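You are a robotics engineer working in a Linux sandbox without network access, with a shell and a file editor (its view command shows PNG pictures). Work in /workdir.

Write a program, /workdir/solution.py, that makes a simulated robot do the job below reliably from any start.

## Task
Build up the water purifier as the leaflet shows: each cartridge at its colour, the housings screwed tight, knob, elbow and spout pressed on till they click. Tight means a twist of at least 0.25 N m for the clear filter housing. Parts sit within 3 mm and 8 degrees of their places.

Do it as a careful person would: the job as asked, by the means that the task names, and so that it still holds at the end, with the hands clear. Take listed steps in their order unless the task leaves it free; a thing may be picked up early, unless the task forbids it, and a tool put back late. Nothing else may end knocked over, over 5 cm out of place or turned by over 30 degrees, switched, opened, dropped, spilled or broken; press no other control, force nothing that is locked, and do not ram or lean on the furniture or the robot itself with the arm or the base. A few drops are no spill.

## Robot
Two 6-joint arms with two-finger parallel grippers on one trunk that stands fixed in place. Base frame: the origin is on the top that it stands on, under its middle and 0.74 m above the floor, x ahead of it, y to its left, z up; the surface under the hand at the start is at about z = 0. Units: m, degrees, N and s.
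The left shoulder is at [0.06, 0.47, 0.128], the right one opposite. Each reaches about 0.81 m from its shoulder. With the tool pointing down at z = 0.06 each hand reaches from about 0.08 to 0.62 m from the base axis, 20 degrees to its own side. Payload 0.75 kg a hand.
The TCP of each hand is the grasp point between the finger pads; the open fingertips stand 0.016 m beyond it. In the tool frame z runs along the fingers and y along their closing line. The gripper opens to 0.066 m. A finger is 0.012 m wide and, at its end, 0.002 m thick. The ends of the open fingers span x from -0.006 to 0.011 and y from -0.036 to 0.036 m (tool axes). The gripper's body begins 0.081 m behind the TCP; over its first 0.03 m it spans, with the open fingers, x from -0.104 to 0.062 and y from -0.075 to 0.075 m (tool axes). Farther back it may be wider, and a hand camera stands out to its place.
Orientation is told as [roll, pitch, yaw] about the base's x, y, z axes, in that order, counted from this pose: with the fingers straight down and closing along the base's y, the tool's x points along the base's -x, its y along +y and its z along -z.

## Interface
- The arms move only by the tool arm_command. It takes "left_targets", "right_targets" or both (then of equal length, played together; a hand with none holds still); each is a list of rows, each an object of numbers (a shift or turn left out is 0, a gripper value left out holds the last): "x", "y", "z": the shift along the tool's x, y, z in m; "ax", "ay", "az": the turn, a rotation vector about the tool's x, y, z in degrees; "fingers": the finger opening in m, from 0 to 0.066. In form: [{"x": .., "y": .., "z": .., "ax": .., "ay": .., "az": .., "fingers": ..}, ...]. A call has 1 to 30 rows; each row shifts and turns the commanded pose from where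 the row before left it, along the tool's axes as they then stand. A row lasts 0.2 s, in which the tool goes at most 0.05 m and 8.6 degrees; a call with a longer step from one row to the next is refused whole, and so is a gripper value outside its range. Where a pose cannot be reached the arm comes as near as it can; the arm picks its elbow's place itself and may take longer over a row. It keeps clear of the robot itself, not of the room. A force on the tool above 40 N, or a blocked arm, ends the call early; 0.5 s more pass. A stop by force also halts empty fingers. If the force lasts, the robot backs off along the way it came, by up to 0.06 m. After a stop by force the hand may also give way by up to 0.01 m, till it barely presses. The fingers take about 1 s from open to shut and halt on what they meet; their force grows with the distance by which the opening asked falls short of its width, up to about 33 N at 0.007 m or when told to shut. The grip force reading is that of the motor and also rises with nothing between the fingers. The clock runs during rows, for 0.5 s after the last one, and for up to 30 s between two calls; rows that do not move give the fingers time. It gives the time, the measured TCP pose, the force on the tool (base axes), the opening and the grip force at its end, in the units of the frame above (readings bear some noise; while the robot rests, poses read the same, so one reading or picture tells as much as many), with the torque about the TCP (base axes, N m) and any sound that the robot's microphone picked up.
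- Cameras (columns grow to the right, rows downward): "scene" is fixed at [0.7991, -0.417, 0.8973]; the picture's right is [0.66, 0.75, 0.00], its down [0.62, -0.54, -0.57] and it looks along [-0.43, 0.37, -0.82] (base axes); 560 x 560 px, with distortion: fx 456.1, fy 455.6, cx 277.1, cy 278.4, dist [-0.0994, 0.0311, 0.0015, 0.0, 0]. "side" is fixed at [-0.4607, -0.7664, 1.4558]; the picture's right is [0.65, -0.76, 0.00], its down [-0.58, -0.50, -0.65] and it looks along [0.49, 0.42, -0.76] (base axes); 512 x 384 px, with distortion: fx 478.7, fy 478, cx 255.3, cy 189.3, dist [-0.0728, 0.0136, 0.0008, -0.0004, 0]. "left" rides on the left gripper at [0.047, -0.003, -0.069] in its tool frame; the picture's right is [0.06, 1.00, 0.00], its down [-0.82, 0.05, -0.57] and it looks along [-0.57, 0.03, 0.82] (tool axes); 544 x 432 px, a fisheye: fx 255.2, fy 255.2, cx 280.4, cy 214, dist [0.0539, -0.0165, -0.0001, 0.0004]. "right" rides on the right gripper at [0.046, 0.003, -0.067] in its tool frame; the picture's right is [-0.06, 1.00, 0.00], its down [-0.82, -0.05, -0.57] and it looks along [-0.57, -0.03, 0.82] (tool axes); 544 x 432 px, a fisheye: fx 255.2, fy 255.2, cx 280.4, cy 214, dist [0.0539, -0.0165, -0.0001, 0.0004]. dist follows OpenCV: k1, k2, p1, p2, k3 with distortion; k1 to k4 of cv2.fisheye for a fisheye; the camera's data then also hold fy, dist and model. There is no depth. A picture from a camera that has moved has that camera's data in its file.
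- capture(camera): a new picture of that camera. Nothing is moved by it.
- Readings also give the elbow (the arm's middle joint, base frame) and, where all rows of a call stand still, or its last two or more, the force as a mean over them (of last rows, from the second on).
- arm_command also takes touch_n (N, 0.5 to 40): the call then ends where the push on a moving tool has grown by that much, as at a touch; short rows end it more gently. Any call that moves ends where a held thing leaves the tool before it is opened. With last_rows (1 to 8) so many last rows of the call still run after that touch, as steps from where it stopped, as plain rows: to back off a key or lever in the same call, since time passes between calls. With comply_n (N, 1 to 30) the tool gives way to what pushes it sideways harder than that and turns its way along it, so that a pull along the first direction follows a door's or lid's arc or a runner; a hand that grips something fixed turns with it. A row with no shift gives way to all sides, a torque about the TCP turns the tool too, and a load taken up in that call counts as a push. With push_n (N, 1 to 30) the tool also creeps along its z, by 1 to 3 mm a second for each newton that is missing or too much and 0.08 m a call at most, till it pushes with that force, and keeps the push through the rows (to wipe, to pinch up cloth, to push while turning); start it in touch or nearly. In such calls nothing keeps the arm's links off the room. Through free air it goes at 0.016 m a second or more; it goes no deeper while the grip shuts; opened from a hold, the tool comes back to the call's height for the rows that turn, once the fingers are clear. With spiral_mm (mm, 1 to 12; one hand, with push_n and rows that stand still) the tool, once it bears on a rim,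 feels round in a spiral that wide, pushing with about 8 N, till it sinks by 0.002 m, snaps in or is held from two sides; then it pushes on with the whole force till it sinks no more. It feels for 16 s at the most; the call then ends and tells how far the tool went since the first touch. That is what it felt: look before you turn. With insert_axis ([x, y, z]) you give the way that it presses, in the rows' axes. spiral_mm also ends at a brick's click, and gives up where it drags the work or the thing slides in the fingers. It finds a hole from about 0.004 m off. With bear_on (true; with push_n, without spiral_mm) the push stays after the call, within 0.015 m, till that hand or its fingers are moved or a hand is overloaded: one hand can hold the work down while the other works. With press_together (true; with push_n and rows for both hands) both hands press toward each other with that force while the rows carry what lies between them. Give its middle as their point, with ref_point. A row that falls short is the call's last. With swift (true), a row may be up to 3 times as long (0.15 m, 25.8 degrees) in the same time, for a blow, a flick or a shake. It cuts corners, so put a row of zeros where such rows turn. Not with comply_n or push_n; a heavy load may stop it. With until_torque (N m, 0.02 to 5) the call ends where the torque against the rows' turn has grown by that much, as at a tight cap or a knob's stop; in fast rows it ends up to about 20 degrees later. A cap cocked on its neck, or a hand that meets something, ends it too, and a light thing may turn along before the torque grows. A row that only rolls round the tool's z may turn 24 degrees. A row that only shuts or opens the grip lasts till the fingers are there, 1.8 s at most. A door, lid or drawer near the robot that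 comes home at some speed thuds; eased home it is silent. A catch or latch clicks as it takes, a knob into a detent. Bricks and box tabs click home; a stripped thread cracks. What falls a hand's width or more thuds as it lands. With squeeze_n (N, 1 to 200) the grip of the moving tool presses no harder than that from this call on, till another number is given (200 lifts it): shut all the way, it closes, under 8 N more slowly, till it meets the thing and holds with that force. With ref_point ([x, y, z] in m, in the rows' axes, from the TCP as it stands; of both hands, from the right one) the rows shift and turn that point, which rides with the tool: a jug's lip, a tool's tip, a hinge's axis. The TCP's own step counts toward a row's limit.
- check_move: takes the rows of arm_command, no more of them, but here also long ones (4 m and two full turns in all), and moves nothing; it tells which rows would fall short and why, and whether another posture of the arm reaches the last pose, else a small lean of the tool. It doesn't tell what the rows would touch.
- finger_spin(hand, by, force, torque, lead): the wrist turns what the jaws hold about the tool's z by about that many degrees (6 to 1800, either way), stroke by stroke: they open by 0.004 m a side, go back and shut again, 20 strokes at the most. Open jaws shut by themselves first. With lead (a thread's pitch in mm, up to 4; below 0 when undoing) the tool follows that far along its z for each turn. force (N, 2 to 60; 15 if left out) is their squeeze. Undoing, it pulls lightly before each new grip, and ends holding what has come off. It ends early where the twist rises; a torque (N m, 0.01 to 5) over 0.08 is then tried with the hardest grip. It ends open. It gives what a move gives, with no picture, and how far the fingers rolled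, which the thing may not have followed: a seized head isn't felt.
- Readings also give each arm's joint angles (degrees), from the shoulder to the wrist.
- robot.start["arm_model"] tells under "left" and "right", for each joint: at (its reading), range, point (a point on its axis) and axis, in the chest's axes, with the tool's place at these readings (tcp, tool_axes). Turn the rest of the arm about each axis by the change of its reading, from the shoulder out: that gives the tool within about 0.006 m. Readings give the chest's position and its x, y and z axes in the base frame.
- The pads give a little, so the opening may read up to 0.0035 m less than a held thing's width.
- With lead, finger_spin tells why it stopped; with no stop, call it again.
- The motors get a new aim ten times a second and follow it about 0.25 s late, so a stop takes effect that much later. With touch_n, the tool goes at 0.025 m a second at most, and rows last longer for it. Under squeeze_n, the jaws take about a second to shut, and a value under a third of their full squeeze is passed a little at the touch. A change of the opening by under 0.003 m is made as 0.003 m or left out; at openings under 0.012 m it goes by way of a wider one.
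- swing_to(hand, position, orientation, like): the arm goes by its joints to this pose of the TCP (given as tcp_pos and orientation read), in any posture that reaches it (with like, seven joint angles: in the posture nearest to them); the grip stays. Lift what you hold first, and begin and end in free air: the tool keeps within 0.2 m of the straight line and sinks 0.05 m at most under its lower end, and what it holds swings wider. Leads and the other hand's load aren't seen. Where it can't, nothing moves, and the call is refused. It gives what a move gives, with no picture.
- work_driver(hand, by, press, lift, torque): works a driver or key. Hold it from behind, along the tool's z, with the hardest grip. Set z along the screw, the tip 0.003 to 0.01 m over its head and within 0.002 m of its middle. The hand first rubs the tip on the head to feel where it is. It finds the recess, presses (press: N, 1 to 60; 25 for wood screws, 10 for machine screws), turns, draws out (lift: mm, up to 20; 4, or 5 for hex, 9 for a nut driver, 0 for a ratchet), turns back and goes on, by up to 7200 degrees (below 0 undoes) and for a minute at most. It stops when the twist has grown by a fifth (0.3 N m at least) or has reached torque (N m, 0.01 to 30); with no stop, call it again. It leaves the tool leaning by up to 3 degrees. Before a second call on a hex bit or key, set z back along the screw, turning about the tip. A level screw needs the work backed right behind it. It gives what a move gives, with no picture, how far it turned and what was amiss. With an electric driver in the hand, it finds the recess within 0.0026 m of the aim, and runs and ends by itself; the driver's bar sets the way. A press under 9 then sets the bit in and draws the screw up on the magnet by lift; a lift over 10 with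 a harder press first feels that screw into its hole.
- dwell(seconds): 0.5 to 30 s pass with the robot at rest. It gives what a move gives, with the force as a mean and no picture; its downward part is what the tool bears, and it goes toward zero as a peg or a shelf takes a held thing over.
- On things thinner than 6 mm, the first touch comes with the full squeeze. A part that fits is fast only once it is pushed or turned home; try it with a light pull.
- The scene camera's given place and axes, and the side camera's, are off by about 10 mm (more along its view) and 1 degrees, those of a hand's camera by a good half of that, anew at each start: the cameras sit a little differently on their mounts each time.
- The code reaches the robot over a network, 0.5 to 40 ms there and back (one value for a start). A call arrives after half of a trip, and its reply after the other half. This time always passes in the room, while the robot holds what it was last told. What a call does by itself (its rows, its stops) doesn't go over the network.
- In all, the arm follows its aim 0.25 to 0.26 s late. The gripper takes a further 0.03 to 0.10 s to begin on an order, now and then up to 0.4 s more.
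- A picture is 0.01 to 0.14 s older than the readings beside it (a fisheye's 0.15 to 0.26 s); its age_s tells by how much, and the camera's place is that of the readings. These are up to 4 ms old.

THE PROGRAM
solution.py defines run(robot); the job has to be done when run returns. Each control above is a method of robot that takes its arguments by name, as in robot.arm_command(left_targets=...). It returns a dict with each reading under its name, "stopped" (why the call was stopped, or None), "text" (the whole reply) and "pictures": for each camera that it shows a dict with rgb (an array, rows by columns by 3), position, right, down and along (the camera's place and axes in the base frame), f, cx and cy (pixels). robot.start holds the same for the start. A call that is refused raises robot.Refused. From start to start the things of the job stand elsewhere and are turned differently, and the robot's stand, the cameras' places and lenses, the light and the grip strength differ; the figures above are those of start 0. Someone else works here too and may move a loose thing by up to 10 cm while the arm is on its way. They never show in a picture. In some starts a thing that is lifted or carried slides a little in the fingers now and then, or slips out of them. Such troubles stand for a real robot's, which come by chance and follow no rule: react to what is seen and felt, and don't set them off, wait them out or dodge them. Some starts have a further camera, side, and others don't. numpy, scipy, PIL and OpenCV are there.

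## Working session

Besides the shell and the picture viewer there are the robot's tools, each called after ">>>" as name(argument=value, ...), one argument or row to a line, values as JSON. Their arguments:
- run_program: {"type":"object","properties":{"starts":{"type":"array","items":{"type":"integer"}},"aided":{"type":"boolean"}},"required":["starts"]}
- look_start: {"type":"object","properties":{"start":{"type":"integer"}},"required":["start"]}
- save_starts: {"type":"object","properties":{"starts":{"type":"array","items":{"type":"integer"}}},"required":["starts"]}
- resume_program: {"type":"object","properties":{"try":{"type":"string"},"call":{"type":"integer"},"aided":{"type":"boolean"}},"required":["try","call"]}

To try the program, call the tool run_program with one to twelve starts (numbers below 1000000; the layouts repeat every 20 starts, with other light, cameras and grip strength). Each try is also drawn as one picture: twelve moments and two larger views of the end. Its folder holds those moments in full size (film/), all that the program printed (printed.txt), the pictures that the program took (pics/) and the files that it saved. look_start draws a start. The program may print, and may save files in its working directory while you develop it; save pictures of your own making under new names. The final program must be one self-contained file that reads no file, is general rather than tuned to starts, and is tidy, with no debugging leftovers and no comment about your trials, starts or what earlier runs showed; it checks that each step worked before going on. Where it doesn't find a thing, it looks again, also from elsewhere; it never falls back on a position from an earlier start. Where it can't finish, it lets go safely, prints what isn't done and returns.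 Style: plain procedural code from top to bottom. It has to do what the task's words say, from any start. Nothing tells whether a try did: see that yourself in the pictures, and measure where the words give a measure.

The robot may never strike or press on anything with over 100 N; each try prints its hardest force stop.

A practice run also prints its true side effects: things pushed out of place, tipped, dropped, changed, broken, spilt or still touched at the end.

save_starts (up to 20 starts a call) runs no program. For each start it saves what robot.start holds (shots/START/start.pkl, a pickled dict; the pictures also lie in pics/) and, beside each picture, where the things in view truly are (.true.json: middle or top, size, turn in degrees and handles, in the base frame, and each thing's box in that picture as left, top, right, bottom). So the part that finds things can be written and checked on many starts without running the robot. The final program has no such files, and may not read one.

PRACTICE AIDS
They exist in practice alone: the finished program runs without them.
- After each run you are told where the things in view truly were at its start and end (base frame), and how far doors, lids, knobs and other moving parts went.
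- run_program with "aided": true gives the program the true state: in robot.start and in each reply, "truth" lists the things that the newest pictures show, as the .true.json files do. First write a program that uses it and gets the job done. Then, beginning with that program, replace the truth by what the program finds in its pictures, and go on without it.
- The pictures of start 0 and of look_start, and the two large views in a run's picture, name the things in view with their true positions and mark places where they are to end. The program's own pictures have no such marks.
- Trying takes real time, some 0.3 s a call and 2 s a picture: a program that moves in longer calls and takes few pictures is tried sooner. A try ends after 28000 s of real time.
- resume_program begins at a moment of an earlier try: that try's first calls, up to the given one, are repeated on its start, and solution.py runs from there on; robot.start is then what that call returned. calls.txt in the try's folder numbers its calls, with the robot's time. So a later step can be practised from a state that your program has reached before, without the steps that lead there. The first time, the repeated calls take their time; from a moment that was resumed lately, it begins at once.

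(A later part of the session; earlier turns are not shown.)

```bash
cd /workdir && cat src/c_eye.py src/d_find.py
```

```text
# ---------------------------------------------------------------- the hand cameras

def mount_of(hand, picture):
    """The camera's given place on the tool."""
    left, _, right = np.linalg.svd(np.stack([picture["right"], picture["down"], picture["along"]], 1))
    return invert(read_pose(hand)) @ frame(picture["position"], left @ right)


def true_mount(hand, calibration):
    mount = world["mount"][hand]
    return frame(mount[:3, 3] + calibration[EYE_SHIFT], spin(calibration[EYE_TURN]) @ mount[:3, :3])


def eye_pose(view, calibration=None):
    hand = view["hand"]
    calibration = world["calibration"][hand] if calibration is None else calibration
    return (foot_pose(hand, calibration) @ nominal_pose(hand, view["joints"] + calibration[OFFSETS])
            @ true_mount(hand, calibration))


def project(lens, eye, points):
    local = (points - eye[:3, 3]) @ eye[:3, :3]
    off_axis = np.hypot(local[..., 0], local[..., 1]) + 1e-12
    angle = np.minimum(np.arctan2(off_axis, local[..., 2]), 1.7)
    scale = angle * np.polyval([*lens["dist"][::-1], 1], angle ** 2) / off_axis
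    return np.stack([lens["f"] * scale * local[..., 0] + lens["cx"], lens["fy"] * scale * local[..., 1] + lens["cy"]], -1)


def sample(image, pixels):
    """The image's values at pixels given as rows by columns by 2."""
    pixels = pixels.astype(np.float32)
    return cv2.remap(image, pixels[..., 0], pixels[..., 1], cv2.INTER_LINEAR, borderMode=cv2.BORDER_CONSTANT)


def finger_section(depth, gap):
    """The x and y ranges of one finger at this z of the tool."""
    back = FINGERTIP - depth
    return ((max(-0.002 - 0.45 * back, -0.028), min(0.010 + 0.37 * back, 0.033)),
            (gap / 2, gap / 2 + min(0.002 + 0.38 * back, 0.025)))


def open_field(hand, lens, gap):
    """Where the picture shows the room, and neither the fingers nor the dark corners."""
    field = np.zeros(lens["rgb"].shape[:2], np.uint8)
    cv2.circle(field, (int(lens["cx"]), int(lens["cy"])), int(1.07 * lens["f"]), 1, -1)
    field[:3], field[-45:], field[:, :3], field[:, -3:] = 0, 0, 0, 0
    eye = true_mount(hand, world["calibration"][hand])
    for side, depth in itertools.product((-1, 1), np.arange(FINGERTIP, -0.075, -0.008)):
        corners = [(x, side * y, z) for z in (depth, depth - 0.008) for xs, ys in [finger_section(z, gap)]
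                   for x in np.linspace(*xs, 4) for y in np.linspace(*ys, 3)]
        cv2.fillConvexPoly(field, cv2.convexHull(project(lens, eye, np.array(corners)).astype(np.int32)), 0)
    return cv2.erode(field, np.ones((7, 7), np.uint8)).astype(np.float32)


def view_of(hand, picture):
    return {"hand": hand, "joints": read_joints(hand), "lens": picture, "maps": {},
            "field": open_field(hand, picture, finger_gap(hand))}


def look(hand):
    call("dwell", seconds=0.5)
    return view_of(hand, world["robot"].capture(camera=hand)["pictures"][hand])


def colour_cast(views):
    """The factors that make the grey trays neutral in a camera's pictures."""
    spots = np.mgrid[0.2:0.55:0.005, -0.5:0.5:0.005, 0:1].reshape(3, 1, -1).T.reshape(1, -1, 3)
    colours = []
    for view in views:
        pixels = project(view["lens"], eye_pose(view), spots)
        colours.append(sample(view["lens"]["rgb"], pixels)[sample(view["field"], pixels) > 0.99])
    colours = np.concatenate(colours).astype(float)
    red, green, blue = colours.T
    grey = colours[(np.abs(blue - red) < 0.14 * (blue + red)) & (green > 80) & (colours.max(1) < 235)]
    return np.median(grey[:, 1:2] / grey, 0) if len(grey) > 200 else np.ones(3)


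def balanced(view):
    """The picture without the camera's colour cast, scaled so that its usual brightness is 160."""
    if "balanced" not in view["maps"]:
        picture = view["lens"]["rgb"].astype(np.float32) * world["white"][view["hand"]].astype(np.float32)
        usual = np.median(picture[::4, ::4, 1][view["field"][::4, ::4] > 0])
        view["maps"]["balanced"] = picture * np.float32(np.clip(160 / max(usual, 1), 0.7, 1.6))
    return view["maps"]["balanced"]


def standing_out(view):
    """How much each pixel differs from the background around it."""
    picture = np.clip(balanced(view) * 0.8, 0, 255).astype(np.uint8)
    difference = cv2.GaussianBlur(picture.astype(np.float32) - cv2.medianBlur(picture, 51), (0, 0), 0.8)
    return np.abs(difference[..., 1]) + 1.5 * np.abs(difference[..., 2] - difference[..., 0])


def gleam(picture):
    """How much narrow stripes and spots are brighter than what is beside them."""
    disc = cv2.getStructuringElement(cv2.MORPH_ELLIPSE, (25, 25))
    return cv2.morphologyEx(cv2.GaussianBlur(picture, (0, 0), 0.7), cv2.MORPH_TOPHAT, disc)


def contrast_map(view, tint):
    """A picture that is brighter on things of this tint than around them. For white and steel any change of colour counts."""
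    if tint not in view["maps"]:
        red, green, blue = np.moveaxis(balanced(view), 2, 0)
        recipe = {"blue": lambda: 0.55 * blue - red, "clear": lambda: 1.5 * (0.9 * blue - red), "red": lambda: red - green,
                  "orange": lambda: 0.7 * red - blue, "slab": lambda: blue, "green": lambda: green,
                  "black": lambda: -np.maximum(red, blue), "hole": lambda: -red}
        view["maps"][tint] = np.ascontiguousarray(recipe[tint]()) if tint in recipe else balanced(view)
    return view["maps"][tint]


def drop_maps(views):
    for view in views:
        view["maps"].clear()


def ramp(values, low, high):
    return np.clip((values - low) / (high - low), 0, 1)


def likeness_map(view, tint):
    """From 0 to 1, how much each pixel looks like this tint."""
    if ("like", tint) not in view["maps"]:
        red, green, blue = np.moveaxis(balanced(view), 2, 0)
        cool, ruddy, yellow = ((a - b) / (a + b + 20) for a, b in ((blue, red), (red, green), (green, blue)))
        grey, glare = ramp(np.abs(cool), 0.16, 0.09), ramp(view["lens"]["rgb"], 238.0, 251.0)
        recipe = {"blue": lambda: ramp(cool, 0.19, 0.33), "clear": lambda: ramp(cool, 0.035, 0.09),
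                  "red": lambda: ramp(ruddy, 0.14, 0.26) * ramp(yellow, 0.16, 0.08),
                  "orange": lambda: ramp(red - blue + 40 * glare[..., 0], 95, 120) * ramp(yellow, 0.06, 0.12),
                  "white": lambda: np.maximum(ramp(green, 175, 215), glare[..., 1]) * grey,
                  "black": lambda: ramp(np.maximum(red, blue), 125, 90), "hole": lambda: ramp(red, 110, 60),
                  "steel": lambda: ramp(gleam(blue), 20, 50) * ramp(cool, 0.2, 0.1), "collar": lambda: likeness_map(view, "steel"),
                  "plain": lambda: ramp(standing_out(view), 30, 14),
                  "wood": lambda: ramp(cool, -0.11, -0.16) * ramp(cool, -0.5, -0.42) * ramp(yellow, 0.02, 0.06)}
        view["maps"]["like", tint] = np.ascontiguousarray(recipe[tint](), np.float32)
    return view["maps"]["like", tint]


# ---------------------------------------------------------------- fitting outlines

def cylinder_outline(eye, start, axis, size, radius, bore):
    """Points on a cylinder's outline as seen from the eye, with the outline's direction and the way out."""
    height = np.dot(eye - start, axis)
    toward = eye - start - height * axis
    edge = np.arccos(min(1.0, radius / (length(toward) + 1e-9)))
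    first = unit(toward)
    second = np.cross(axis, first)
    rows = []
    if edge > 0.3 and not bore:
        count = int(size / 0.006 + 0.7)
        for side in (-edge, edge):
            out = np.cos(side) * first + np.sin(side) * second
            rows += [(start + (k + 0.5) / count * size * axis + radius * out, axis, out) for k in range(count)]
    if radius > 0.0046:
        count = int(12 + radius / 0.001)
        angles = ((np.arange(count) + 0.5) / count - 0.5) * 2 * np.pi
        outs = np.outer(np.cos(angles), first) + np.outer(np.sin(angles), second)
        for level, sign, faces_eye in ((0, -1, height < 0), (size, 1, height > size)):
            shown = outs[np.full(count, faces_eye) if bore else (np.abs(angles) > edge) == faces_eye]
            rows += zip(start + level * axis + radius * shown, np.cross(axis, shown), shown + sign * axis)
    return rows


def slab_outline(eye, pose):
    """The top edges of the base that stand against the table."""
    rows = []
    for side, sign in itertools.product((0, 1), (-1, 1)):
        out, along = sign * pose[:3, side], pose[:3, 1 - side]
        middle = pose[:3, 3] + SLAB[side] * out + (SLAB[2] - 0.001) * pose[:3, 2]
        if np.dot(eye - middle, out) < 0:
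            rows += [(middle + step * along, along, out + pose[:3, 2])
                     for step in np.arange(0.012 - SLAB[1 - side], SLAB[1 - side] - 0.011, 0.012)]
    return rows


def outline(view, kind, pose, others=None):
    """The visible outline of a thing: points, pixels, outward normals in the picture and tints."""
    eye, lens, own = eye_pose(view), view["lens"], solids(shape_of(kind), pose)
    rows, tints = [], []
    for start, axis, size, radius, tint in zip(*own.values()):
        found = cylinder_outline(eye[:3, 3], start, axis, size, radius, tint == "hole") if tint != "None" else []
        rows, tints = rows + found, tints + [tint] * len(found)
    if kind == "base":
        found = slab_outline(eye[:3, 3], pose)
        rows, tints = rows + found, tints + ["slab"] * len(found)
    (points, along, out), tints = np.moveaxis(np.array(rows), 1, 0), np.array(tints, object)
    sight = points - eye[:3, 3]
    across = unit(np.cross(along, sight))
    across *= np.sign(np.sum(across * out, 1))[:, None]
    scene = own if others is None else joined([own, others])
    hits = ray_hits(eye[:3, 3], unit(sight + 0.0007 * across), scene)
    hidden = hits.min(1) < length(sight) - 0.002
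    merged = np.isfinite(hits.min(1)) & (scene["tint"][hits.argmin(1)] == tints)
    pixels = project(lens, eye, points)
    way = unit(project(lens, eye, points + 1e-4 * along) - pixels)
    normals = np.stack([way[:, 1], -way[:, 0]], 1)
    normals *= np.sign(np.sum(normals * (project(lens, eye, points + 1e-4 * across) - pixels), 1))[:, None]
    keep = ~hidden & ~merged & (sample(view["field"], pixels[None])[0] > 0.99)
    return points[keep], pixels[keep], normals[keep], tints[keep]


def find_edges(view, pixels, normals, tints, reach):
    """How far along each normal the thing's edge lies, and whether there is a clear one."""
    steps = np.arange(-reach - 1.5, reach + 1.51, 0.5)
    offsets, clear = np.zeros(len(pixels)), np.zeros(len(pixels), bool)
    for tint in set(tints):
        chosen = tints == tint
        profile = sample(contrast_map(view, tint), pixels[chosen, None] + steps[:, None] * normals[chosen, None])
        drop = profile[:, :-4] - profile[:, 4:]
        drop = length(drop) if drop.ndim == 3 else drop
        peaks = drop[:, 1:-1] * (drop[:, 1:-1] >= drop[:, :-2]) * (drop[:, 1:-1] >= drop[:, 2:])
        best, line = np.argmax(peaks * (1 - 0.4 * (steps[3:-3] / reach) ** 2), 1), np.arange(len(drop))
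        before, peak, after = (drop[line, best + k] for k in range(3))
        offsets[chosen] = steps[3 + best] + np.clip((before - after) / np.minimum(before - 2 * peak + after, -1e-6), -2, 2) / 4
        clear[chosen] = peaks[line, best] > 16
    if len(pixels):
        beyond = pixels + (offsets + np.array([[3], [9]]))[..., None] * normals
        on_finger = (sample(contrast_map(view, "green"), beyond)[0] < 30) & (sample(view["field"], beyond)[1] < 0.99)
        clear &= ~on_finger | (tints == "hole")
    return offsets, clear


def nudged(pose, change, pivot):
    """The pose after a small shift (m) and turn (degrees) about the pivot."""
    turn = spin(change[3:6])
    return frame(pivot + change[:3] + turn @ (pose[:3, 3] - pivot), turn @ pose[:3, :3])


def fit(kind, pose, views, spread, reaches=(8, 5, 3, 2, 2), others=None, axes=np.eye(3)):
    """Moves a thing's outline onto the edges in the views. The spread, along and about the axes, holds it back.

    Gives the pose, the share of the outline that lies on edges, the number of such points and the fit's information."""
    both = np.kron(np.eye(2), axes)
    prior = np.zeros((8, 8))
    prior[:6, :6], prior[6:, 6:] = both @ np.diag(np.asarray(spread, float) ** -2) @ both.T, np.eye(2) / 0.5 ** 2
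    middle, total = middle_of(kind), np.zeros(8)
    for reach in reaches:
        pivot, rows, offsets, shown = carry(pose, middle), [np.zeros((0, 8))], [np.zeros(0)], 0
        for view in views:
            points, pixels, normals, tints = outline(view, kind, pose, others) if in_sight(view, pivot) else ([],) * 4
            if len(points):
                offset, clear = find_edges(view, pixels, normals, tints, reach)
                moved = project(view["lens"], eye_pose(view), points[:, None] + 1e-5 * np.eye(3))
                pull = np.sum((moved - pixels[:, None]) * normals[:, None], 2) / 1e-5
                row = np.column_stack([pull, np.radians(np.cross(points - pivot, pull)), tints != "slab", tints == "slab"])
                rows, offsets, shown = rows + [row[clear]], offsets + [offset[clear]], shown + len(points)
        rows, offsets, change = np.concatenate(rows), np.concatenate(offsets), np.zeros(8)
        for scale in (reach / 2, reach / 3, reach / 4, reach / 4):
            weighed = rows.T / (1 + ((offsets - rows @ change) / scale) ** 2) / (2 * scale) ** 2
            change = np.linalg.solve(weighed @ rows + prior, weighed @ offsets - prior @ total)
        pose = nudged(pose, change, pivot)
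        total[:6] += change[:6]
    support = int(np.sum(np.abs(offsets - rows @ change) < np.maximum(1.1, 0.0005 * length(rows[:, :3]))))
    information = np.linalg.inv(np.linalg.inv(weighed @ rows + prior)[:6, :6])
    return {"pose": pose, "share": support / max(shown, 1), "support": support, "shown": shown,
            "information": information, "pivot": pivot}


def in_sight(view, point):
    eye = eye_pose(view)
    return angle_between(point - eye[:3, 3], eye[:3, 2]) < 72


def slid_into_place(view, kind, pose, reach):
    """The pose after the shift across the picture that lays the outline best on edges."""
    points, pixels, normals, tints = outline(view, kind, pose)
    if len(points) < 10:
        return pose
    steps = np.arange(-reach, reach + 1, 2.0)
    shifts, score = np.stack(np.meshgrid(steps, steps), -1).reshape(-1, 1, 2), 0
    for tint in set(tints):
        smooth, chosen = cv2.GaussianBlur(contrast_map(view, tint), (0, 0), 2), tints == tint
        inside, outside = (sample(smooth, pixels[chosen] + shifts + side * normals[chosen]) for side in (-3, 3))
        score = score + np.clip(inside - outside, 0, 100).sum(1)
    eye, middle = eye_pose(view), points.mean(0)
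    moved = project(view["lens"], eye, middle + 1e-3 * np.eye(3)) - project(view["lens"], eye, middle)
    return shifted(pose, 1e-3 * np.linalg.pinv(moved.T) @ shifts[np.argmax(score), 0])


# ---------------------------------------------------------------- calibrating the arms on the base

def sight_base(view):
    """Notes how the base stands to the camera in this view, if it shows clearly."""
    guess = slid_into_place(view, "base", world["base"], 44)
    found = fit("base", guess, [view], [0.03, 0.03, 0.03, 10, 10, 10], (12, 10, 8, 5, 3, 2, 2))
    drop_maps([view])
    if found["share"] > 0.7 and found["support"] > 70:
        to_eye = invert(eye_pose(view))
        both = np.kron(np.eye(2), to_eye[:3, :3])
        covariance = both @ np.linalg.inv(found["information"]) @ both.T + np.diag([1e-4] * 3 + [0.04] * 3) ** 2
        world["sightings"].append({"view": {key: view[key] for key in ("hand", "joints")}, "stand": len(world["stands"]) - 1,
                                   "pose": to_eye @ found["pose"], "pivot": carry(invert(found["pose"]), found["pivot"]),
                                   "weight": np.linalg.cholesky(np.linalg.inv(covariance)).T})
    return found


def calibrate():
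    """Finds both arms' calibration, and where the base stood, from all sightings."""
    size = len(CALIBRATION_SPREAD)

    def unpack(x):
        return ({hand: x[k * size:(k + 1) * size] * CALIBRATION_SPREAD for k, hand in enumerate(HANDS)},
                [flat_pose(*stand) for stand in x[2 * size:].reshape(-1, 3) * [0.01, 0.01, 1]])

    def misfit(x):
        calibration, stands = unpack(x)
        rows = [x[:2 * size]]
        for seen in world["sightings"]:
            pose = invert(eye_pose(seen["view"], calibration[seen["view"]["hand"]])) @ stands[seen["stand"]]
            rows.append(seen["weight"] @ np.concatenate([carry(pose, seen["pivot"]) - carry(seen["pose"], seen["pivot"]),
                                                         spin_of(pose[:3, :3] @ seen["pose"][:3, :3].T)]))
        return np.concatenate(rows)

    x = np.concatenate([world["calibration"][hand] / CALIBRATION_SPREAD for hand in HANDS]
                       + [[100 * stand[0, 3], 100 * stand[1, 3], bearing(stand[:, 0])] for stand in world["stands"]])
    x = least_squares(misfit, x, max_nfev=8).x
    solution = least_squares(misfit, x, loss="cauchy", f_scale=3, max_nfev=8)
    old, (world["calibration"], world["stands"]) = world["calibration"], unpack(solution.x)
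    world["base"] = world["stands"][-1]
    for hand in world["aim"]:
        world["aim"][hand] = world["aim"][hand] + (world["calibration"][hand] - old[hand])[OFFSETS]
    return solution


# ---------------------------------------------------------------- finding things

CELL = 0.002
BENCH = (0.06, 0.64, -0.70, 0.70)     # x and y ranges in which things are looked for
TRAY_TOP, RIM_TOP = 0.004, 0.008
LEAFLET_HALF, LEAFLET_LEAN = 0.21, 0.27

# Rows of marks by which the base is found, and how far behind its middle they lie.
BASE_MARKS = [([upright(SLAB[2], BOSS_TOP, 0.0233, "blue", x) for x, _ in BOSSES], BOSSES[0][1]),
              ([upright(SLAB[2], PORT_TOP, 0.006, "hole", x) for x, _ in (INLET, OUTLET)], INLET[1])]


def chart(views, area=BENCH):
    """A top view of an area that is drawn from several pictures, at any height."""
    xs, ys = np.arange(area[0], area[1], CELL), np.arange(area[2], area[3], CELL)
    return {"views": views, "corner": np.array([xs[0], ys[0]]), "cells": np.stack(np.meshgrid(xs, ys, indexing="ij"), -1),
            "rays": {}, "layers": {}}


def layer(sheet, tint, height):
    """The mean and the greatest likeness of a tint over the views, in the plane at this height."""
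    level = round(height / CELL)
    if level not in sheet["rays"]:
        coarse = sheet["cells"][::5, ::5]
        points, sheet["rays"][level] = np.dstack([coarse, np.full(coarse.shape[:2], level * CELL)]), []
        for view in sheet["views"]:
            eye = eye_pose(view)
            nearness = ramp(length(points - eye[:3, 3]), 0.62, 0.3) ** 2
            sheet["rays"][level].append(np.dstack([project(view["lens"], eye, points), nearness]).astype(np.float32))
    if (tint, level) not in sheet["layers"]:
        size = sheet["cells"].shape[1::-1]
        total, weights, best = (np.zeros(size[::-1], np.float32) for _ in range(3))
        for view, coarse in zip(sheet["views"], sheet["rays"][level]):
            fine = cv2.warpAffine(coarse, np.diag([5.0, 5.0, 0])[:2], size, borderMode=cv2.BORDER_REPLICATE)
            weight, value = sample(view["field"], fine) * fine[..., 2], sample(likeness_map(view, tint), fine)
            total, weights, best = total + weight * value, weights + weight, np.maximum(best, value * (weight > 0.1))
        sheet["layers"][tint, level] = total / (weights + 0.1), best
    return sheet["layers"][tint, level]


def match_map(sheet, shape, pose):
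    """How well a thing, turned and raised as the pose says, matches at each cell."""
    group = solids(shape, pose)
    ends = np.concatenate([group["start"], group["start"] + group["axis"] * group["length"][:, None]])
    steps = np.arange(0, length(ends[:, :2]).max() + group["radius"].max() + 0.008, CELL)
    steps = np.concatenate([-steps[:0:-1], steps])
    cells = np.stack(np.meshgrid(steps, steps, indexing="ij"), -1).reshape(-1, 2)
    product, tints = 1, sorted(set(group["tint"]) - {"None"})
    for tint in tints:
        own, score = group["tint"] == tint, 0
        low, high = ends[np.tile(own, 2), 2].min(), ends[np.tile(own, 2), 2].max()
        shares = (0.97,) if tint == "hole" else (0.6,) if high - low < 0.025 else (0.35, 0.65, 0.95)
        for height in CELL * np.round((low + (high - low) * np.array(shares)) / CELL):
            apart = distances(np.column_stack([cells, np.full(len(cells), height)]), group)
            inside = (apart[:, own].min(1) < 0) & ((apart[:, group["tint"] == "hole"] > 0.002).all(1) | (tint == "hole"))
            around = (apart[:, own].min(1) > 0.002) & (apart[:, own].min(1) < 0.008)
            if tint == "clear":
                around &= apart.min(1) > 0.002
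            kernel = inside / max(inside.sum(), 1) - (1 if tint in ("steel", "collar") else 0.6) * around / max(around.sum(), 1)
            score = score + cv2.filter2D(layer(sheet, tint, height)[0], -1, kernel.reshape(len(steps), -1).astype(np.float32),
                                         borderType=cv2.BORDER_CONSTANT) / len(shares)
        product = product * np.maximum(cv2.dilate(score, np.ones((5, 5))) if tint == "steel" else score, 0.03)
    return product ** (1 / len(tints))


def peaks(sheet, scores):
    """The best cells of several score maps, as (score, x, y, number of the map)."""
    best = np.max(scores, 0)
    rows, columns = np.nonzero((best == cv2.dilate(best, np.ones((13, 13), np.uint8))) & (best > 0.12))
    found = [(best[r, c], *sheet["cells"][r, c], int(np.argmax([score[r, c] for score in scores]))) for r, c in zip(rows, columns)]
    return sorted(found, reverse=True)


def nearest_views(views, point, count=6):
    def shows(view):
        return in_sight(view, point) and sample(view["field"], project(view["lens"], eye_pose(view), point)[None, None])[0, 0] > 0

    return sorted(filter(shows, views), key=lambda view: length(eye_pose(view)[:3, 3] - point))[:count]


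def solids_of(things):
    return joined([solids(shape_of(thing["kind"]), thing["pose"]) for thing in things]) if things else None


def all_but(thing):
    """The solids of the base and of the other things that are known."""
    return solids_of([{"kind": "base", "pose": world["base"]}] + [other for other in world["things"] if other is not thing])


def centre_of(thing):
    return carry(thing["pose"], middle_of(thing["kind"]))


def overlaps(kind, pose, others):
    own = solids(SHAPES[kind], pose)
    cores = np.concatenate([own["start"] + own["axis"] * own["length"][:, None] * share for share in (0.1, 0.5, 0.9)])
    return others is not None and distances(cores, others).min() < 0


def floor_under(point):
    """The height of what a loose thing would lie on here."""
    return SLAB[2] if np.all(np.abs(carry(invert(world["base"]), point)[:2]) < SLAB[:2]) else TRAY_TOP


def wobble(kind):
    """By how many degrees a resting thing may lean from its posture."""
    return 2 if kind in ("elbow", "knob", "holder") else 8


def candidates(sheet, kind, count, others, floor=TRAY_TOP):
    """Fitted poses of things of this kind that lie on this floor in the charted area, each with a merit."""
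    def possible(seed):
        centre = carry(seed[1], middle_of(kind))
        return floor_under(centre) == floor and leaflet_distance(centre[None])[0] > 0 and not overlaps(kind, seed[1], others)

    found = []
    for rank, (axes, height, bearings, odds) in enumerate(POSTURES[kind]):
        poses = [frame([0, 0, height + floor], about_z(360 * k / bearings) @ axes) for k in range(bearings)]
        poses = [shifted(pose, -(pose[:3, :3] @ middle_of(kind)) * [1, 1, 0]) for pose in poses]
        shape = TELLTALES.get(kind, SHAPES[kind]) if rank == 0 else SHAPES[kind]
        seeds = [(score, shifted(poses[number], [x, y, 0]))
                 for score, x, y, number in peaks(sheet, [match_map(sheet, shape, pose) for pose in poses])]
        for score, pose in itertools.islice(filter(possible, seeds), count + 2):
            views = nearest_views(sheet["views"], carry(pose, middle_of(kind)))
            result = fit(kind, pose, views, [0.01, 0.01, 0.002, wobble(kind) / 3, wobble(kind) / 3, 25], (6, 4, 3, 2), others)
            doubts = sum(length(result["pivot"] - place) < 0.025 for name, place in world["decoys"] if name == kind)
            found.append({**result, "kind": kind, "rank": rank, "odds": odds, "merit": odds * score * result["share"] * 0.4 ** doubts})
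    return found


def area_around(point, half):
    return point[0] - half, point[0] + half, point[1] - half, point[1] + half


def search(views):
    """Lists the loose things that are still wanted, the most telling kinds first."""
    world["sheet"], world["things"] = chart(views), []
    on_base = chart(views, area_around(world["base"][:3, 3], 0.16))
    for kinds in (("housing",), CARTRIDGES, ("ring",), ("stopper", "elbow"), ("spout",), ("knob",)):
        wanted, others = {kind: world["wanted"][kind] for kind in kinds}, all_but(None)
        found = [thing for kind in kinds if wanted[kind] for thing in candidates(world["sheet"], kind, wanted[kind], others)]
        found += [{**thing, "merit": 0.7 * thing["merit"]} for kind in kinds if wanted[kind] and world["begun"] == kind
                  for thing in candidates(on_base, kind, 0, others, SLAB[2])]
        for thing in sorted(found, key=lambda thing: -thing["merit"]):
            if wanted[thing["kind"]] and thing["merit"] > 0.05 and not overlaps(thing["kind"], thing["pose"], all_but(None)):
                wanted[thing["kind"]] -= 1
                world["things"].append(thing)
        drop_maps(views)
        world["sheet"]["layers"].clear()


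def find_base(views):
    """The base's pose from the picture that shows it best, or None."""
    found, turns = [], [flat_pose(0, 0, yaw) for yaw in range(0, 180, 6)]
    for view, (shape, row) in itertools.product(views, BASE_MARKS):
        sheet = chart([view], (0.08, 0.6, -0.3, 0.3))
        for _, x, y, number in peaks(sheet, [match_map(sheet, shape, turn) for turn in turns])[:1]:
            for flip in (0, 180):
                pose = shifted(turns[number], [x, y, 0]) @ flat_pose(0, 0, flip) @ frame([0, -row, 0])
                found.append(fit("base", pose, [view], [0.03, 0.03, 0.03, 10, 10, 10], (10, 8, 5, 3, 2)))
        drop_maps([view])
    found = [result for result in found if result["share"] > 0.7 and result["support"] > 60]
    return levelled(max(found, key=lambda result: result["support"] * result["share"] ** 4)["pose"]) if found else None


def levelled(pose):
    return flat_pose(pose[0, 3], pose[1, 3], bearing(pose[:, 0]))


def find_leaflet(views):
    """The middle of the leaflet's front foot: a wide patch beyond the work that has bare table before and beside it."""
    sheet = chart(views, (0.4, 0.72, -0.5, 0.5))
    x, y = np.abs(np.mgrid[-40:41, -125:126] * CELL) * np.stack([np.sign(np.arange(-40, 41))[:, None], np.ones((81, 1))])
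    parts = [(x > 0) & (y < LEAFLET_HALF), (x < 0) & (x > -0.011) & (y < 0.12), (x > 0.02) & (y > LEAFLET_HALF)]
    kernel = sum(weight * part / part.sum() for weight, part in zip((-2, 0.7, 1.3), parts))
    score = cv2.filter2D(layer(sheet, "wood", 0)[0], -1, kernel.astype(np.float32))[:-45]
    return sheet["cells"][np.unravel_index(np.argmax(score), score.shape)]


def leaflet_distance(points):
    foot, middle = world["leaflet"]
    before, beside = foot + LEAFLET_LEAN * points[:, 2] - points[:, 0], np.abs(points[:, 1] - middle) - LEAFLET_HALF
    return np.minimum(np.maximum(before, beside), 0) + np.hypot(np.maximum(before, 0), np.maximum(beside, 0))


def read_labels(views):
    """The cartridges' colours in the order of the bosses, from the labels on the base's front, or None."""
    patch = np.mgrid[-0.025:0.0251:0.001, 0:1, 0.013:0.0211:0.001].reshape(3, 1, -1).T.reshape(1, -1, 3)
    colours = []
    for x, _ in BOSSES:
        points, seen = carry(world["base"], patch + [x, -SLAB[1], 0]), []
        for view in views:
            pixels = project(view["lens"], eye_pose(view), points)
            facing = angle_between(eye_pose(view)[:3, 3] - points[0].mean(0), -world["base"][:3, 1]) < 66
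            if facing and in_sight(view, points[0, 0]) and sample(view["field"], pixels).min() > 0.99:
                seen.append(np.median(sample(balanced(view), pixels)[0], 0))
        if not seen:
            return None
        colours.append(np.median(seen, 0))
    red, green, blue = np.transpose(colours)
    orange, black, white = np.argmax((red - blue) / (red + blue + 20)), np.argmin(red), np.argmax(blue)
    names = {orange: "orange", black: "black", white: "white"}
    return [names[number] for number in range(3)] if len(names) == 3 else None
```

```bash
cd /workdir && cat src/e_room.py src/f_plan.py
```

```text
# ---------------------------------------------------------------- keeping clear

def box_points(*ranges):
    grid = np.stack(np.meshgrid(*(np.linspace(low, high, int((high - low) / 0.014) + 2) for low, high in ranges)), -1).reshape(-1, 3)
    return grid[np.any((grid == grid.min(0)) | (grid == grid.max(0)), 1)]


# Points on the gripper's rail, its camera, the block opposite and the wrist.
HAND_BODY = np.concatenate([box_points((-0.035, 0.028), (-0.075, 0.075), (-0.105, -0.081)),
                            box_points((0.035, 0.062), (-0.01, 0.01), (-0.095, -0.072)),
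                            box_points((-0.104, -0.06), (-0.025, 0.025), (-0.135, -0.081)),
                            *(circle(0.042, 13) + depth * UP for depth in np.arange(-0.12, -0.25, -0.02))])
FIXTURES = [upright(0, 0.8, 0.045, None)] + [upright(0, top, radius, None, *SHOULDER[hand][:2])
                                             for hand in HANDS for top, radius in ((0.025, 0.1), (0.15, 0.075))]
FLAT_RING = [upright(-RING_WALL, RING_WALL, RING_RADIUS + RING_WALL, None)]
RACK = [((-0.032, y, -0.005), (0.032, y, -0.005), 0.003, None) for y in (-0.009, 0.009)]
CRUISE = 0.17    # nothing on the table but the leaflet is as high


@functools.lru_cache(None)
def finger_points(gap):
    return np.array([(x, side * y, z) for z in (FINGERTIP, 0.011, 0.004, -0.006, -0.02, -0.035, -0.05, -0.065)
                     for xs, ys in [finger_section(z, gap)] for x in np.linspace(*xs, 3) for y in ys for side in (-1, 1)])


def hand_points(hand):
    """Points on the hand and on what it holds, in the tool's frame."""
    points = [HAND_BODY, finger_points(round(finger_gap(hand), 3))]
    if hand in world["held"]:
        load = world["held"][hand]
        points += [carry(load["in_hand"], end + circle(radius, 9)) for *ends, radius, _ in SHAPES[load["kind"]] for end in ends]
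    return np.concatenate(points)


def obstacles(without=None):
    groups = [solids(FIXTURES, np.eye(4)), solids(shape_of("base"), world["base"])]
    for thing in world["things"]:
        if thing is not without:
            groups.append(solids(FLAT_RING if thing["kind"] == "ring" else SHAPES[thing["kind"]], thing["pose"]))
        if thing.get("racked"):
            groups.append(solids(RACK, thing["pose"]))
    return joined(groups)


def clearance(points, group):
    """How far the points keep from the solids, the base's slab and the leaflet, up to 0.04 m."""
    near = distances(points[::11], group).min(0) < 0.06
    apart = distances(points, {key: values[near] for key, values in group.items()}).min(initial=0.04)
    over_slab = length(np.maximum(np.abs(carry(invert(world["base"]), points)) - SLAB, 0)).min()
    return min(apart, over_slab, leaflet_distance(points).min() - 0.004)


# ---------------------------------------------------------------- travelling

def nearest_hand(point):
    return min(HANDS, key=lambda hand: length(point - SHOULDER[hand]))


def aloft(hand, q, level):
    """The joint angles after the hand has risen above the level: straight up while it can, then from the shoulder."""
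    points = hand_points(hand)
    for _ in range(60):
        pose = pose_at(hand, q)
        if carry(pose, points)[:, 2].min() >= level:
            break
        higher = easy_joints(hand, shifted(pose, 0.005 * UP))
        q = higher if higher is not None and np.abs(higher - q).max() < 10 else q - [0, 1, 0, 0, 0, 0]
    return q


def way_is_free(hand, start, end, level, group):
    clouds = [carry(pose_at(hand, q), hand_points(hand)) for q in np.linspace(start, end, int(np.abs(end - start).max() / 5) + 2)]
    gaps = [clearance(cloud, group) for cloud in clouds]
    return min(cloud[:, 2].min() for cloud in clouds) > level and min(gaps) > min(0.025, 0.8 * gaps[0], 0.8 * gaps[-1])


def travel(hand, goal):
    """Goes to a pose in free air, if it is far then over everything on the table."""
    start, end, group = joints(hand), joints_for(hand, goal), obstacles()
    if end is None:
        raise Trouble(f"the {hand} hand does not reach there")
    low = min(carry(pose, hand_points(hand))[:, 2].min() for pose in (tool(hand), goal))
    if length(tool(hand)[:3, 3] - goal[:3, 3]) < 0.15 and way_is_free(hand, start, end, low - 0.012, group):
        return swing(hand, end)
    for level, detour in itertools.product(CRUISE + np.array([0.005, 0.04, 0.08]), ([], [parking(hand)])):
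        stops = [aloft(hand, start, level), *detour, aloft(hand, end, level)]
        if all(way_is_free(hand, a, b, CRUISE - 0.01, group) for a, b in zip(stops, stops[1:])):
            break
    else:
        raise Trouble(f"there is no free way for the {hand} hand")
    for before, q in zip([start, *stops], [*stops, end]):
        if np.abs(q - before).max() > 0.5:
            swing(hand, q)


def overhead(hand, turn, reach, height, tilt=0):
    """A pose over the table, so far from the shoulder and turned so far toward the other arm."""
    point = SHOULDER[hand] * [1, 1, 0] + about_z(turn if hand == "right" else -turn) @ [reach, 0, height]
    return frame(point, leaning(hand, point, tilt))


def parking(hand):
    return joints_for(hand, overhead(hand, 15, 0.25, 0.28))


def park(hand):
    if np.abs(joints(hand) - parking(hand)).max() > 3:
        travel(hand, pose_at(hand, parking(hand)))


def give_way_to(hand):
    """Parks the other hand."""
    park(HANDS[1 - HANDS.index(hand)])


def rise(hand, height):
    start = joints(hand)
    lowest = carry(tool(hand), hand_points(hand))[:, 2].min()
    glide({hand: pose_at(hand, aloft(hand, start, lowest + height))}, 0.012)


# ---------------------------------------------------------------- looking around

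# Poses for a look over the whole table, and other ones for a second look.
ROUNDS = [[(-5, 0.24, 0.28, 0), (-3, 0.38, 0.28, -5), (20, 0.41, 0.28, -5), (20, 0.30, 0.28, 0), (45, 0.26, 0.28, 0),
           (42, 0.42, 0.28, -3), (62, 0.43, 0.28, 0), (78, 0.32, 0.28, 0)],
          [(-25, 0.3, 0.25, -8), (-10, 0.45, 0.23, -12), (5, 0.22, 0.24, -22), (10, 0.34, 0.21, -8), (30, 0.44, 0.22, -10),
           (35, 0.33, 0.21, -8), (50, 0.22, 0.24, -22), (52, 0.48, 0.21, -3), (72, 0.42, 0.22, -10)]]


def survey(number):
    views = []
    for hand in HANDS:
        give_way_to(hand)
        grip(WIDE_OPEN, hand)
        for place in ROUNDS[number % len(ROUNDS)]:
            travel(hand, overhead(hand, *place))
            views.append(look(hand))
    return views


def viewpoints(hand, point, near, far, lowest):
    """Joint angles at which the camera has a free look at the point from such a distance."""
    chance, group, found = np.random.default_rng(len(world["decoys"])), obstacles(), []
    for _ in range(700):
        axes = leaning(hand, point, *chance.uniform([-35, -180, -70], [45, 180, 70]))
        sight = unit(np.array([-0.15, chance.uniform(-0.3, 0.3), 1])) * chance.uniform(near, far)
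        pose = frame(point - axes @ (sight + world["mount"][hand][:3, 3]), axes)
        q = easy_joints(hand, pose)
        if q is not None and q[4] > 25 and abs(q[3]) < 70:
            points = carry(pose, hand_points(hand))
            if points[:, 2].min() > lowest and clearance(points, group) > 0.025:
                found.append(q)
    if not found:
        raise Trouble(f"the {hand} hand has no way to look there")
    return np.array(found)


def calibrate_on_base(count):
    """Each hand looks at the base from postures that differ as much as may be."""
    world["stands"].append(world["base"])
    views = []
    for hand in HANDS:
        give_way_to(hand)
        postures = viewpoints(hand, carry(world["base"], [0, 0, 0.04]), 0.2, 0.33, CRUISE + 0.01)
        weighed, chosen = postures * [3, 2, 2, 1.5, 1.5, 0.35], [int(np.argmax(postures[:, 5]))]
        while len(chosen) < count:
            chosen.append(int(np.argmax(np.min(length(weighed[:, None] - weighed[chosen]), 1))))
        for q in sorted(postures[chosen], key=lambda q: q[5]):
            travel(hand, pose_at(hand, q))
            views.append(look(hand))
            sight_base(views[-1])
    for hand in HANDS:
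        if sum(seen["view"]["hand"] == hand and seen["stand"] == len(world["stands"]) - 1 for seen in world["sightings"]) < count / 2:
            raise Trouble("the base does not show where it was seen")
    calibrate()
    return views


def close_views(point, top, others):
    """Two close looks at a point from different sides."""
    hand = nearest_hand(point)
    give_way_to(hand)
    postures, views = viewpoints(hand, point, 0.16, 0.25, max(0.1, top + 0.03)), []
    eyes = np.array([(pose_at(hand, q) @ world["mount"][hand])[:3, 3] for q in postures])
    sights = unit(eyes - point)
    costs = 12 * length(eyes - point) + 3 * (1 - sights[:, 2]) + 3 * np.isfinite(ray_hits(point + 0.005 * UP, sights, others).min(1))
    for _ in range(2):
        best = np.argmin(costs + length((postures - joints(hand)) * [1, 1, 1, 1, 1, 0.5]) / 120)
        travel(hand, pose_at(hand, postures[best]))
        views.append(look(hand))
        costs += 4 * ramp(sights @ sights[best], 0.8, 0.95)
    return views


def extent(thing):
    """The heights of a thing's lowest and highest points."""
    own = solids(SHAPES[thing["kind"]], thing["pose"])
    ends = np.stack([own["start"][:, 2], own["start"][:, 2] + own["axis"][:, 2] * own["length"]])
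    bulge = own["radius"] * length(own["axis"][:, :2])
    return (ends - bulge).min(), (ends + bulge).max()


def rack_bearing(views, pose):
    """The direction of the bars under a ring, or None if there are none."""
    cells = np.dstack([*np.mgrid[-0.015:0.0151:0.001, -0.015:0.0151:0.001], np.full((31, 31), -0.003)]) + pose[:3, 3]
    along_x, along_y = np.gradient(np.mean([sample(contrast_map(view, "green"), project(view["lens"], eye_pose(view), cells))
                                            for view in views], 0))
    stripes = np.mean((along_x + 1j * along_y) ** 2)
    return np.degrees(np.angle(stripes)) / 2 + 90 if abs(stripes) > 15 else None


def note_clutter(sheet, thing):
    """Notes what else is near a thing: empty holders, and spots such as a tray's rim that are not bare."""
    centre = centre_of(thing)
    cells = np.dstack([sheet["cells"], np.full(sheet["cells"].shape[:2], RIM_TOP)])[layer(sheet, "plain", RIM_TOP)[1] < 0.3]
    world["clutter"] = cells[(length(cells - centre) < 0.08) & (distances(cells, solids_of([thing])).min(1) > 0.003)]
    for holder in candidates(sheet, "holder", 1, all_but(None)):
        if holder["share"] > 0.75 and holder["merit"] > 0.35 and not overlaps("holder", holder["pose"], all_but(None)):
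            world["things"].append(holder)


def examine(thing):
    """Finds out from near by how a thing lies. It may have been moved since it was seen."""
    kind, others = thing["kind"], all_but(thing)
    for _ in range(3):
        centre = centre_of(thing)
        views = close_views(centre, extent(thing)[1], others)
        sheet = chart(views, area_around(centre, 0.14))
        found = [{"pose": thing["pose"], "merit": 0.6, "odds": 1}]
        for floor in {TRAY_TOP, floor_under(centre)}:
            found += sorted(candidates(sheet, kind, 1, others, floor), key=lambda option: -option["merit"])[:4]
        spread = [0.004, 0.004, 0.004, wobble(kind), wobble(kind), 8]
        found = [{**option, **fit(kind, option["pose"], views, spread, (5, 3, 2, 2), others)} for option in found]
        best = max(found, key=lambda option: option["share"] ** 3 * (option["merit"] * option["odds"]) ** 0.3
                   * min(1, option["support"] / 40) / (1 + length(option["pivot"] - centre) / 0.3))
        if best["share"] < LEAST_SHARE.get(kind, 0.6):
            break
        thing.update(pose=best["pose"], share=best["share"])
        if length(best["pivot"] - centre) < 0.04:
            note_clutter(sheet, thing)
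            bars = rack_bearing(views, thing["pose"]) if kind == "ring" else None
            thing["racked"] = bars is not None
            if thing["racked"]:
                thing["pose"] = thing["pose"] @ flat_pose(0, 0, bars - bearing(thing["pose"][:, 0]))
            return True
    return False


def locate(kind):
    """A loose thing of this kind, examined; one on the base comes first. Where none is known, the table is searched again."""
    while True:
        known = [thing for thing in world["things"] if thing["kind"] == kind]
        if known:
            thing = max(known, key=lambda thing: (floor_under(centre_of(thing)), -thing.get("failures", 0), thing["merit"]))
            if examine(thing):
                return thing
            forget(thing)
            world["decoys"].append((kind, centre_of(thing)))
        elif world["searches"] < 3:
            world["searches"] += 1
            search(survey(world["searches"]))
        else:
            raise Trouble("it is not to be found")


def forget(thing):
    world["things"] = [other for other in world["things"] if other is not thing]


# ---------------------------------------------------------------- planning grasps

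def fan(point, width, angles, closing=(0, 0, 0), depth=0.006, cost=0.0, rolls=(0, 180)):
    """Grasps of a point with the fingers slanted by these angles about their closing line; a low camera is preferred."""
    slants = [spin(closing) @ about_y(-angle) @ about_z(roll) @ FINGERS_DOWN for angle in angles for roll in rolls]
    return [{"pose": frame(point - axes @ (0.003, 0, depth), axes), "point": np.array(point, float), "width": width,
             "cost": cost + 0.5 * max(0, axes[2, 0])} for axes in slants]


ALONG_X, ALONG_Z = (0, 0, 90), (90, 0, 0)    # turns that bring the closing line from a thing's y to its other axes
GRASPS = {
    "ring": fan((0, -RING_RADIUS, 0), 0.0044, (-20, 0, 20), depth=0.012) + fan((0, -RING_RADIUS, 0), 0.0044, (0,), depth=0.0145, cost=1),
    "stopper": fan((0, 0, 0.0135), 0.032, range(0, 181, 15), depth=0.008),
    "housing": fan((0, 0, 0.082), 0.056, range(0, 76, 15)) + fan((0, 0, 0.06), 0.056, range(45, 151, 15), cost=0.2),
    "knob": fan((0, 0, 0.015), 0.028, range(0, 136, 15)) + fan((0, 0, 0.015), 0.028, (0, 15), depth=0.012, cost=1),
    "elbow": fan((0, 0, 0.027), 0.018, range(-120, 121, 15), ALONG_X)
    + fan((0, -0.019, 0.027), 0.0126, (-105, -90, -75, 75, 90, 105), ALONG_Z, depth=0.011, cost=1)
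    + fan((0, -0.012, 0.027), 0.0415, range(-120, 121, 15), depth=0.01, cost=0.3)
    + fan((0, -0.012, 0.027), 0.0415, range(-75, 76, 15), depth=0.0135, cost=0.8),
    "spout": fan((0, 0, 0.06), 0.009, range(-60, 61, 15), ALONG_X, rolls=[180])
    + fan((0, 0, 0.06), 0.009, range(-60, 61, 15), ALONG_X, cost=1.5, rolls=[0])
    + fan((0, 0, 0.09), 0.009, range(-45, 46, 15), ALONG_X, cost=2)
    + fan((0, 0, 0.055), 0.009, range(-105, 106, 15), depth=0.012, cost=0.8),
    **{colour: fan((0, 0, 0.062), 0.038, range(0, 76, 15)) + fan((0, 0, 0.048), 0.038, range(45, 106, 15), cost=0.2)
       for colour in CARTRIDGES},
}
ROUND = ("ring", "stopper", "housing", "knob", *CARTRIDGES)
STOP_COST = 3.0


def turns_of(pose, step=15):
    return [pose @ flat_pose(0, 0, angle) for angle in range(0, 360, step)]


def equal_poses(kind, pose):
    """A round thing is the same however it is turned about its axis."""
    if kind not in ROUND:
        return [pose]
    across = np.cross(UP, pose[:3, 2])
    level = bearing(across @ pose[:3, :3]) - 90 if length(across) > 0.15 else 0
    return turns_of(pose @ flat_pose(0, 0, level))


def posture_cost(hand, pose, lift):
    """How awkward a pose of the tool is for the arm, which must also reach above it."""
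    tilt = np.degrees(np.arccos(np.clip(-pose[2, 2], -1, 1)))
    q = easy_joints(hand, pose) if tilt < 72 and abs(pose[2, 1]) < 0.45 else None
    if q is None or easy_joints(hand, shifted(pose, lift * UP)) is None:
        return np.inf
    return (tilt / 60) ** 2 + (q[3] / 110) ** 2 + (q[5] / 260) ** 2 + ramp(q[4], 30, 14) + 0.5 * ramp(q[2], 45, 27)


def crowding_cost(pose, gap, lift, group, floor=TRAY_TOP, own=None):
    """How near the hand comes to anything on its way straight down to a pose, and what its fingers may catch on there."""
    fingers = carry(pose, finger_points(round(gap, 3)))
    points = np.concatenate([carry(pose, HAND_BODY), fingers])
    if points[:len(HAND_BODY), 2].min() < floor + 0.012 or fingers[:, 2].min() < floor - 0.001:
        return np.inf
    points = np.concatenate([points, fingers + 0.012 * UP, points + lift / 2 * UP, points + lift * UP])
    free = clearance(points, group)
    if free < 0.0005 or (own is not None and distances(points, own).min() < 0.002):
        return np.inf
    x, y, z = carry(invert(pose), np.vstack([world["clutter"], *world["bumps"]])).T
    snags = np.sum((np.abs(x - 0.004) < 0.009) & (np.abs(y) < gap / 2 + 0.006) & (z < FINGERTIP + 0.003))
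    return 0.005 / (free + 0.001) + max(0, floor + 0.003 - fingers[:, 2].min()) / 0.002 + 0.1 * snags


def easiest(hand, poses, gap, lift, group, floor=TRAY_TOP, owns=None):
    """The cost and the number of the best among poses of the tool."""
    best = np.inf, 0
    for cost, number in sorted((posture_cost(hand, pose, lift), number) for number, pose in enumerate(poses)):
        if cost + 0.2 >= best[0]:
            break
        best = min(best, (cost + crowding_cost(poses[number], gap, lift, group, floor, owns and owns[number]), number))
    return best


def opening_for(grasp):
    return min(WIDE_OPEN, grasp["width"] + (0.016 if grasp["width"] > 0.006 else 0.01))


def holds(kind, place, group):
    """Adds to a place what each grasp of each hand costs there, and the thing's pose for it."""
    table = np.full((len(HANDS), len(GRASPS[kind]), 2), np.inf)
    owns, first = [solids(SHAPES[kind], pose) for pose in place["poses"]], place["poses"][0]
    top = extent({"kind": kind, "pose": first})[1]
    for (side, hand), (number, grasp) in itertools.product(enumerate(HANDS), enumerate(GRASPS[kind])):
        if length(first[:2, 3] - SHOULDER[hand][:2]) < 0.76:
            lift = max(place["entry"], top - carry(first, grasp["point"])[2]) + 0.025
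            table[side, number] = easiest(hand, [pose @ grasp["pose"] for pose in place["poses"]], opening_for(grasp),
                                          lift, group, place.get("floor", TRAY_TOP), owns)
    return {**place, "costs": table[..., 0] + [grasp["cost"] / 2 for grasp in GRASPS[kind]], "choices": table[..., 1]}


def free_spots(group):
    """For each hand, and for both, a place on the table that is bare and far from other things."""
    sheet, spots = world["sheet"], []
    bare = cv2.erode(layer(sheet, "plain", 0.002)[0], cv2.getStructuringElement(cv2.MORPH_ELLIPSE, (37, 37)))[::5, ::5].ravel()
    cells = np.column_stack([sheet["cells"][::5, ::5].reshape(-1, 2), np.full(len(bare), 0.02)])
    over_slab = length(np.maximum(np.abs(carry(invert(world["base"]), cells)) - SLAB, 0))
    space = np.minimum.reduce([distances(cells, group).min(1), over_slab, leaflet_distance(cells)])
    for wish in (0.36, 0.34), (0.36, -0.34), (0.4, 0):
        score = np.minimum(space, 0.1) + 0.1 * np.minimum(bare, 0.7) - 0.35 * length(cells[:, :2] - wish) - (space < 0.04)
        spots.append(cells[np.argmax(score)] * [1, 1, 0] + TRAY_TOP * UP)
    return spots


def stopping_places(kind, group):
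    """Where a thing can be put down between two grasps."""
    places = []
    for spot, (axes, height, _, _) in itertools.product(free_spots(group), RESTING[kind]):
        for yaw in range(0, 360, 30 if axes[2, 2] < 0.5 else 360):
            pose = frame(spot + height * UP, about_z(yaw) @ axes)
            places.append({"poses": equal_poses(kind, shifted(pose, -(pose[:3, :3] @ middle_of(kind)) * [1, 1, 0])), "entry": 0.01})
    if kind in ("elbow", "spout"):
        ports = [frame([*port, PLUG_SEAT + 0.003]) for port in ((INLET, OUTLET) if kind == "elbow" else (OUTLET,))]
        places += [{"poses": [world["base"] @ pose], "entry": 0.013, "on_base": True} for port in ports for pose in turns_of(port, 30)]
    return places


def plan(thing, goal):
    """The first leg of the cheapest way to bring a thing to its goal: hand, grasp, the thing's pose before and after."""
    kind, group = thing["kind"], obstacles(thing)
    floor = float(np.clip(extent(thing)[0] + 0.001, 0, TRAY_TOP))
    start = holds(kind, {"poses": equal_poses(kind, thing["pose"]), "entry": 0.015, "floor": floor}, group)
    places = [holds(kind, goal, group)]
    if np.min(start["costs"] + places[0]["costs"]) > STOP_COST + 1:
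        places += [holds(kind, place, group) for place in stopping_places(kind, group)]
    costs = np.array([place["costs"] for place in places])
    legs, to_go = np.min(costs[:, None] + costs, axis=(2, 3)), np.array([0] + [np.inf] * (len(places) - 1))
    for _ in range(2):
        to_go[1:] = STOP_COST + np.min(legs + to_go, 1)[1:]
    totals = start["costs"] + costs + to_go[:, None, None]
    if not np.isfinite(totals.min()):
        raise Trouble("no hand can take it as it lies")
    where, side, number = np.unravel_index(np.argmin(totals), totals.shape)
    before, after = (place["poses"][int(place["choices"][side, number])] for place in (start, places[where]))
    leg = {"hand": HANDS[side], "grasp": GRASPS[kind][number], "before": before, "after": after, "final": where == 0,
           "entry": places[where]["entry"], "cost": totals.min()}
    return {**leg, "seat": invert(world["base"]) @ after} if "on_base" in places[where] else leg
```

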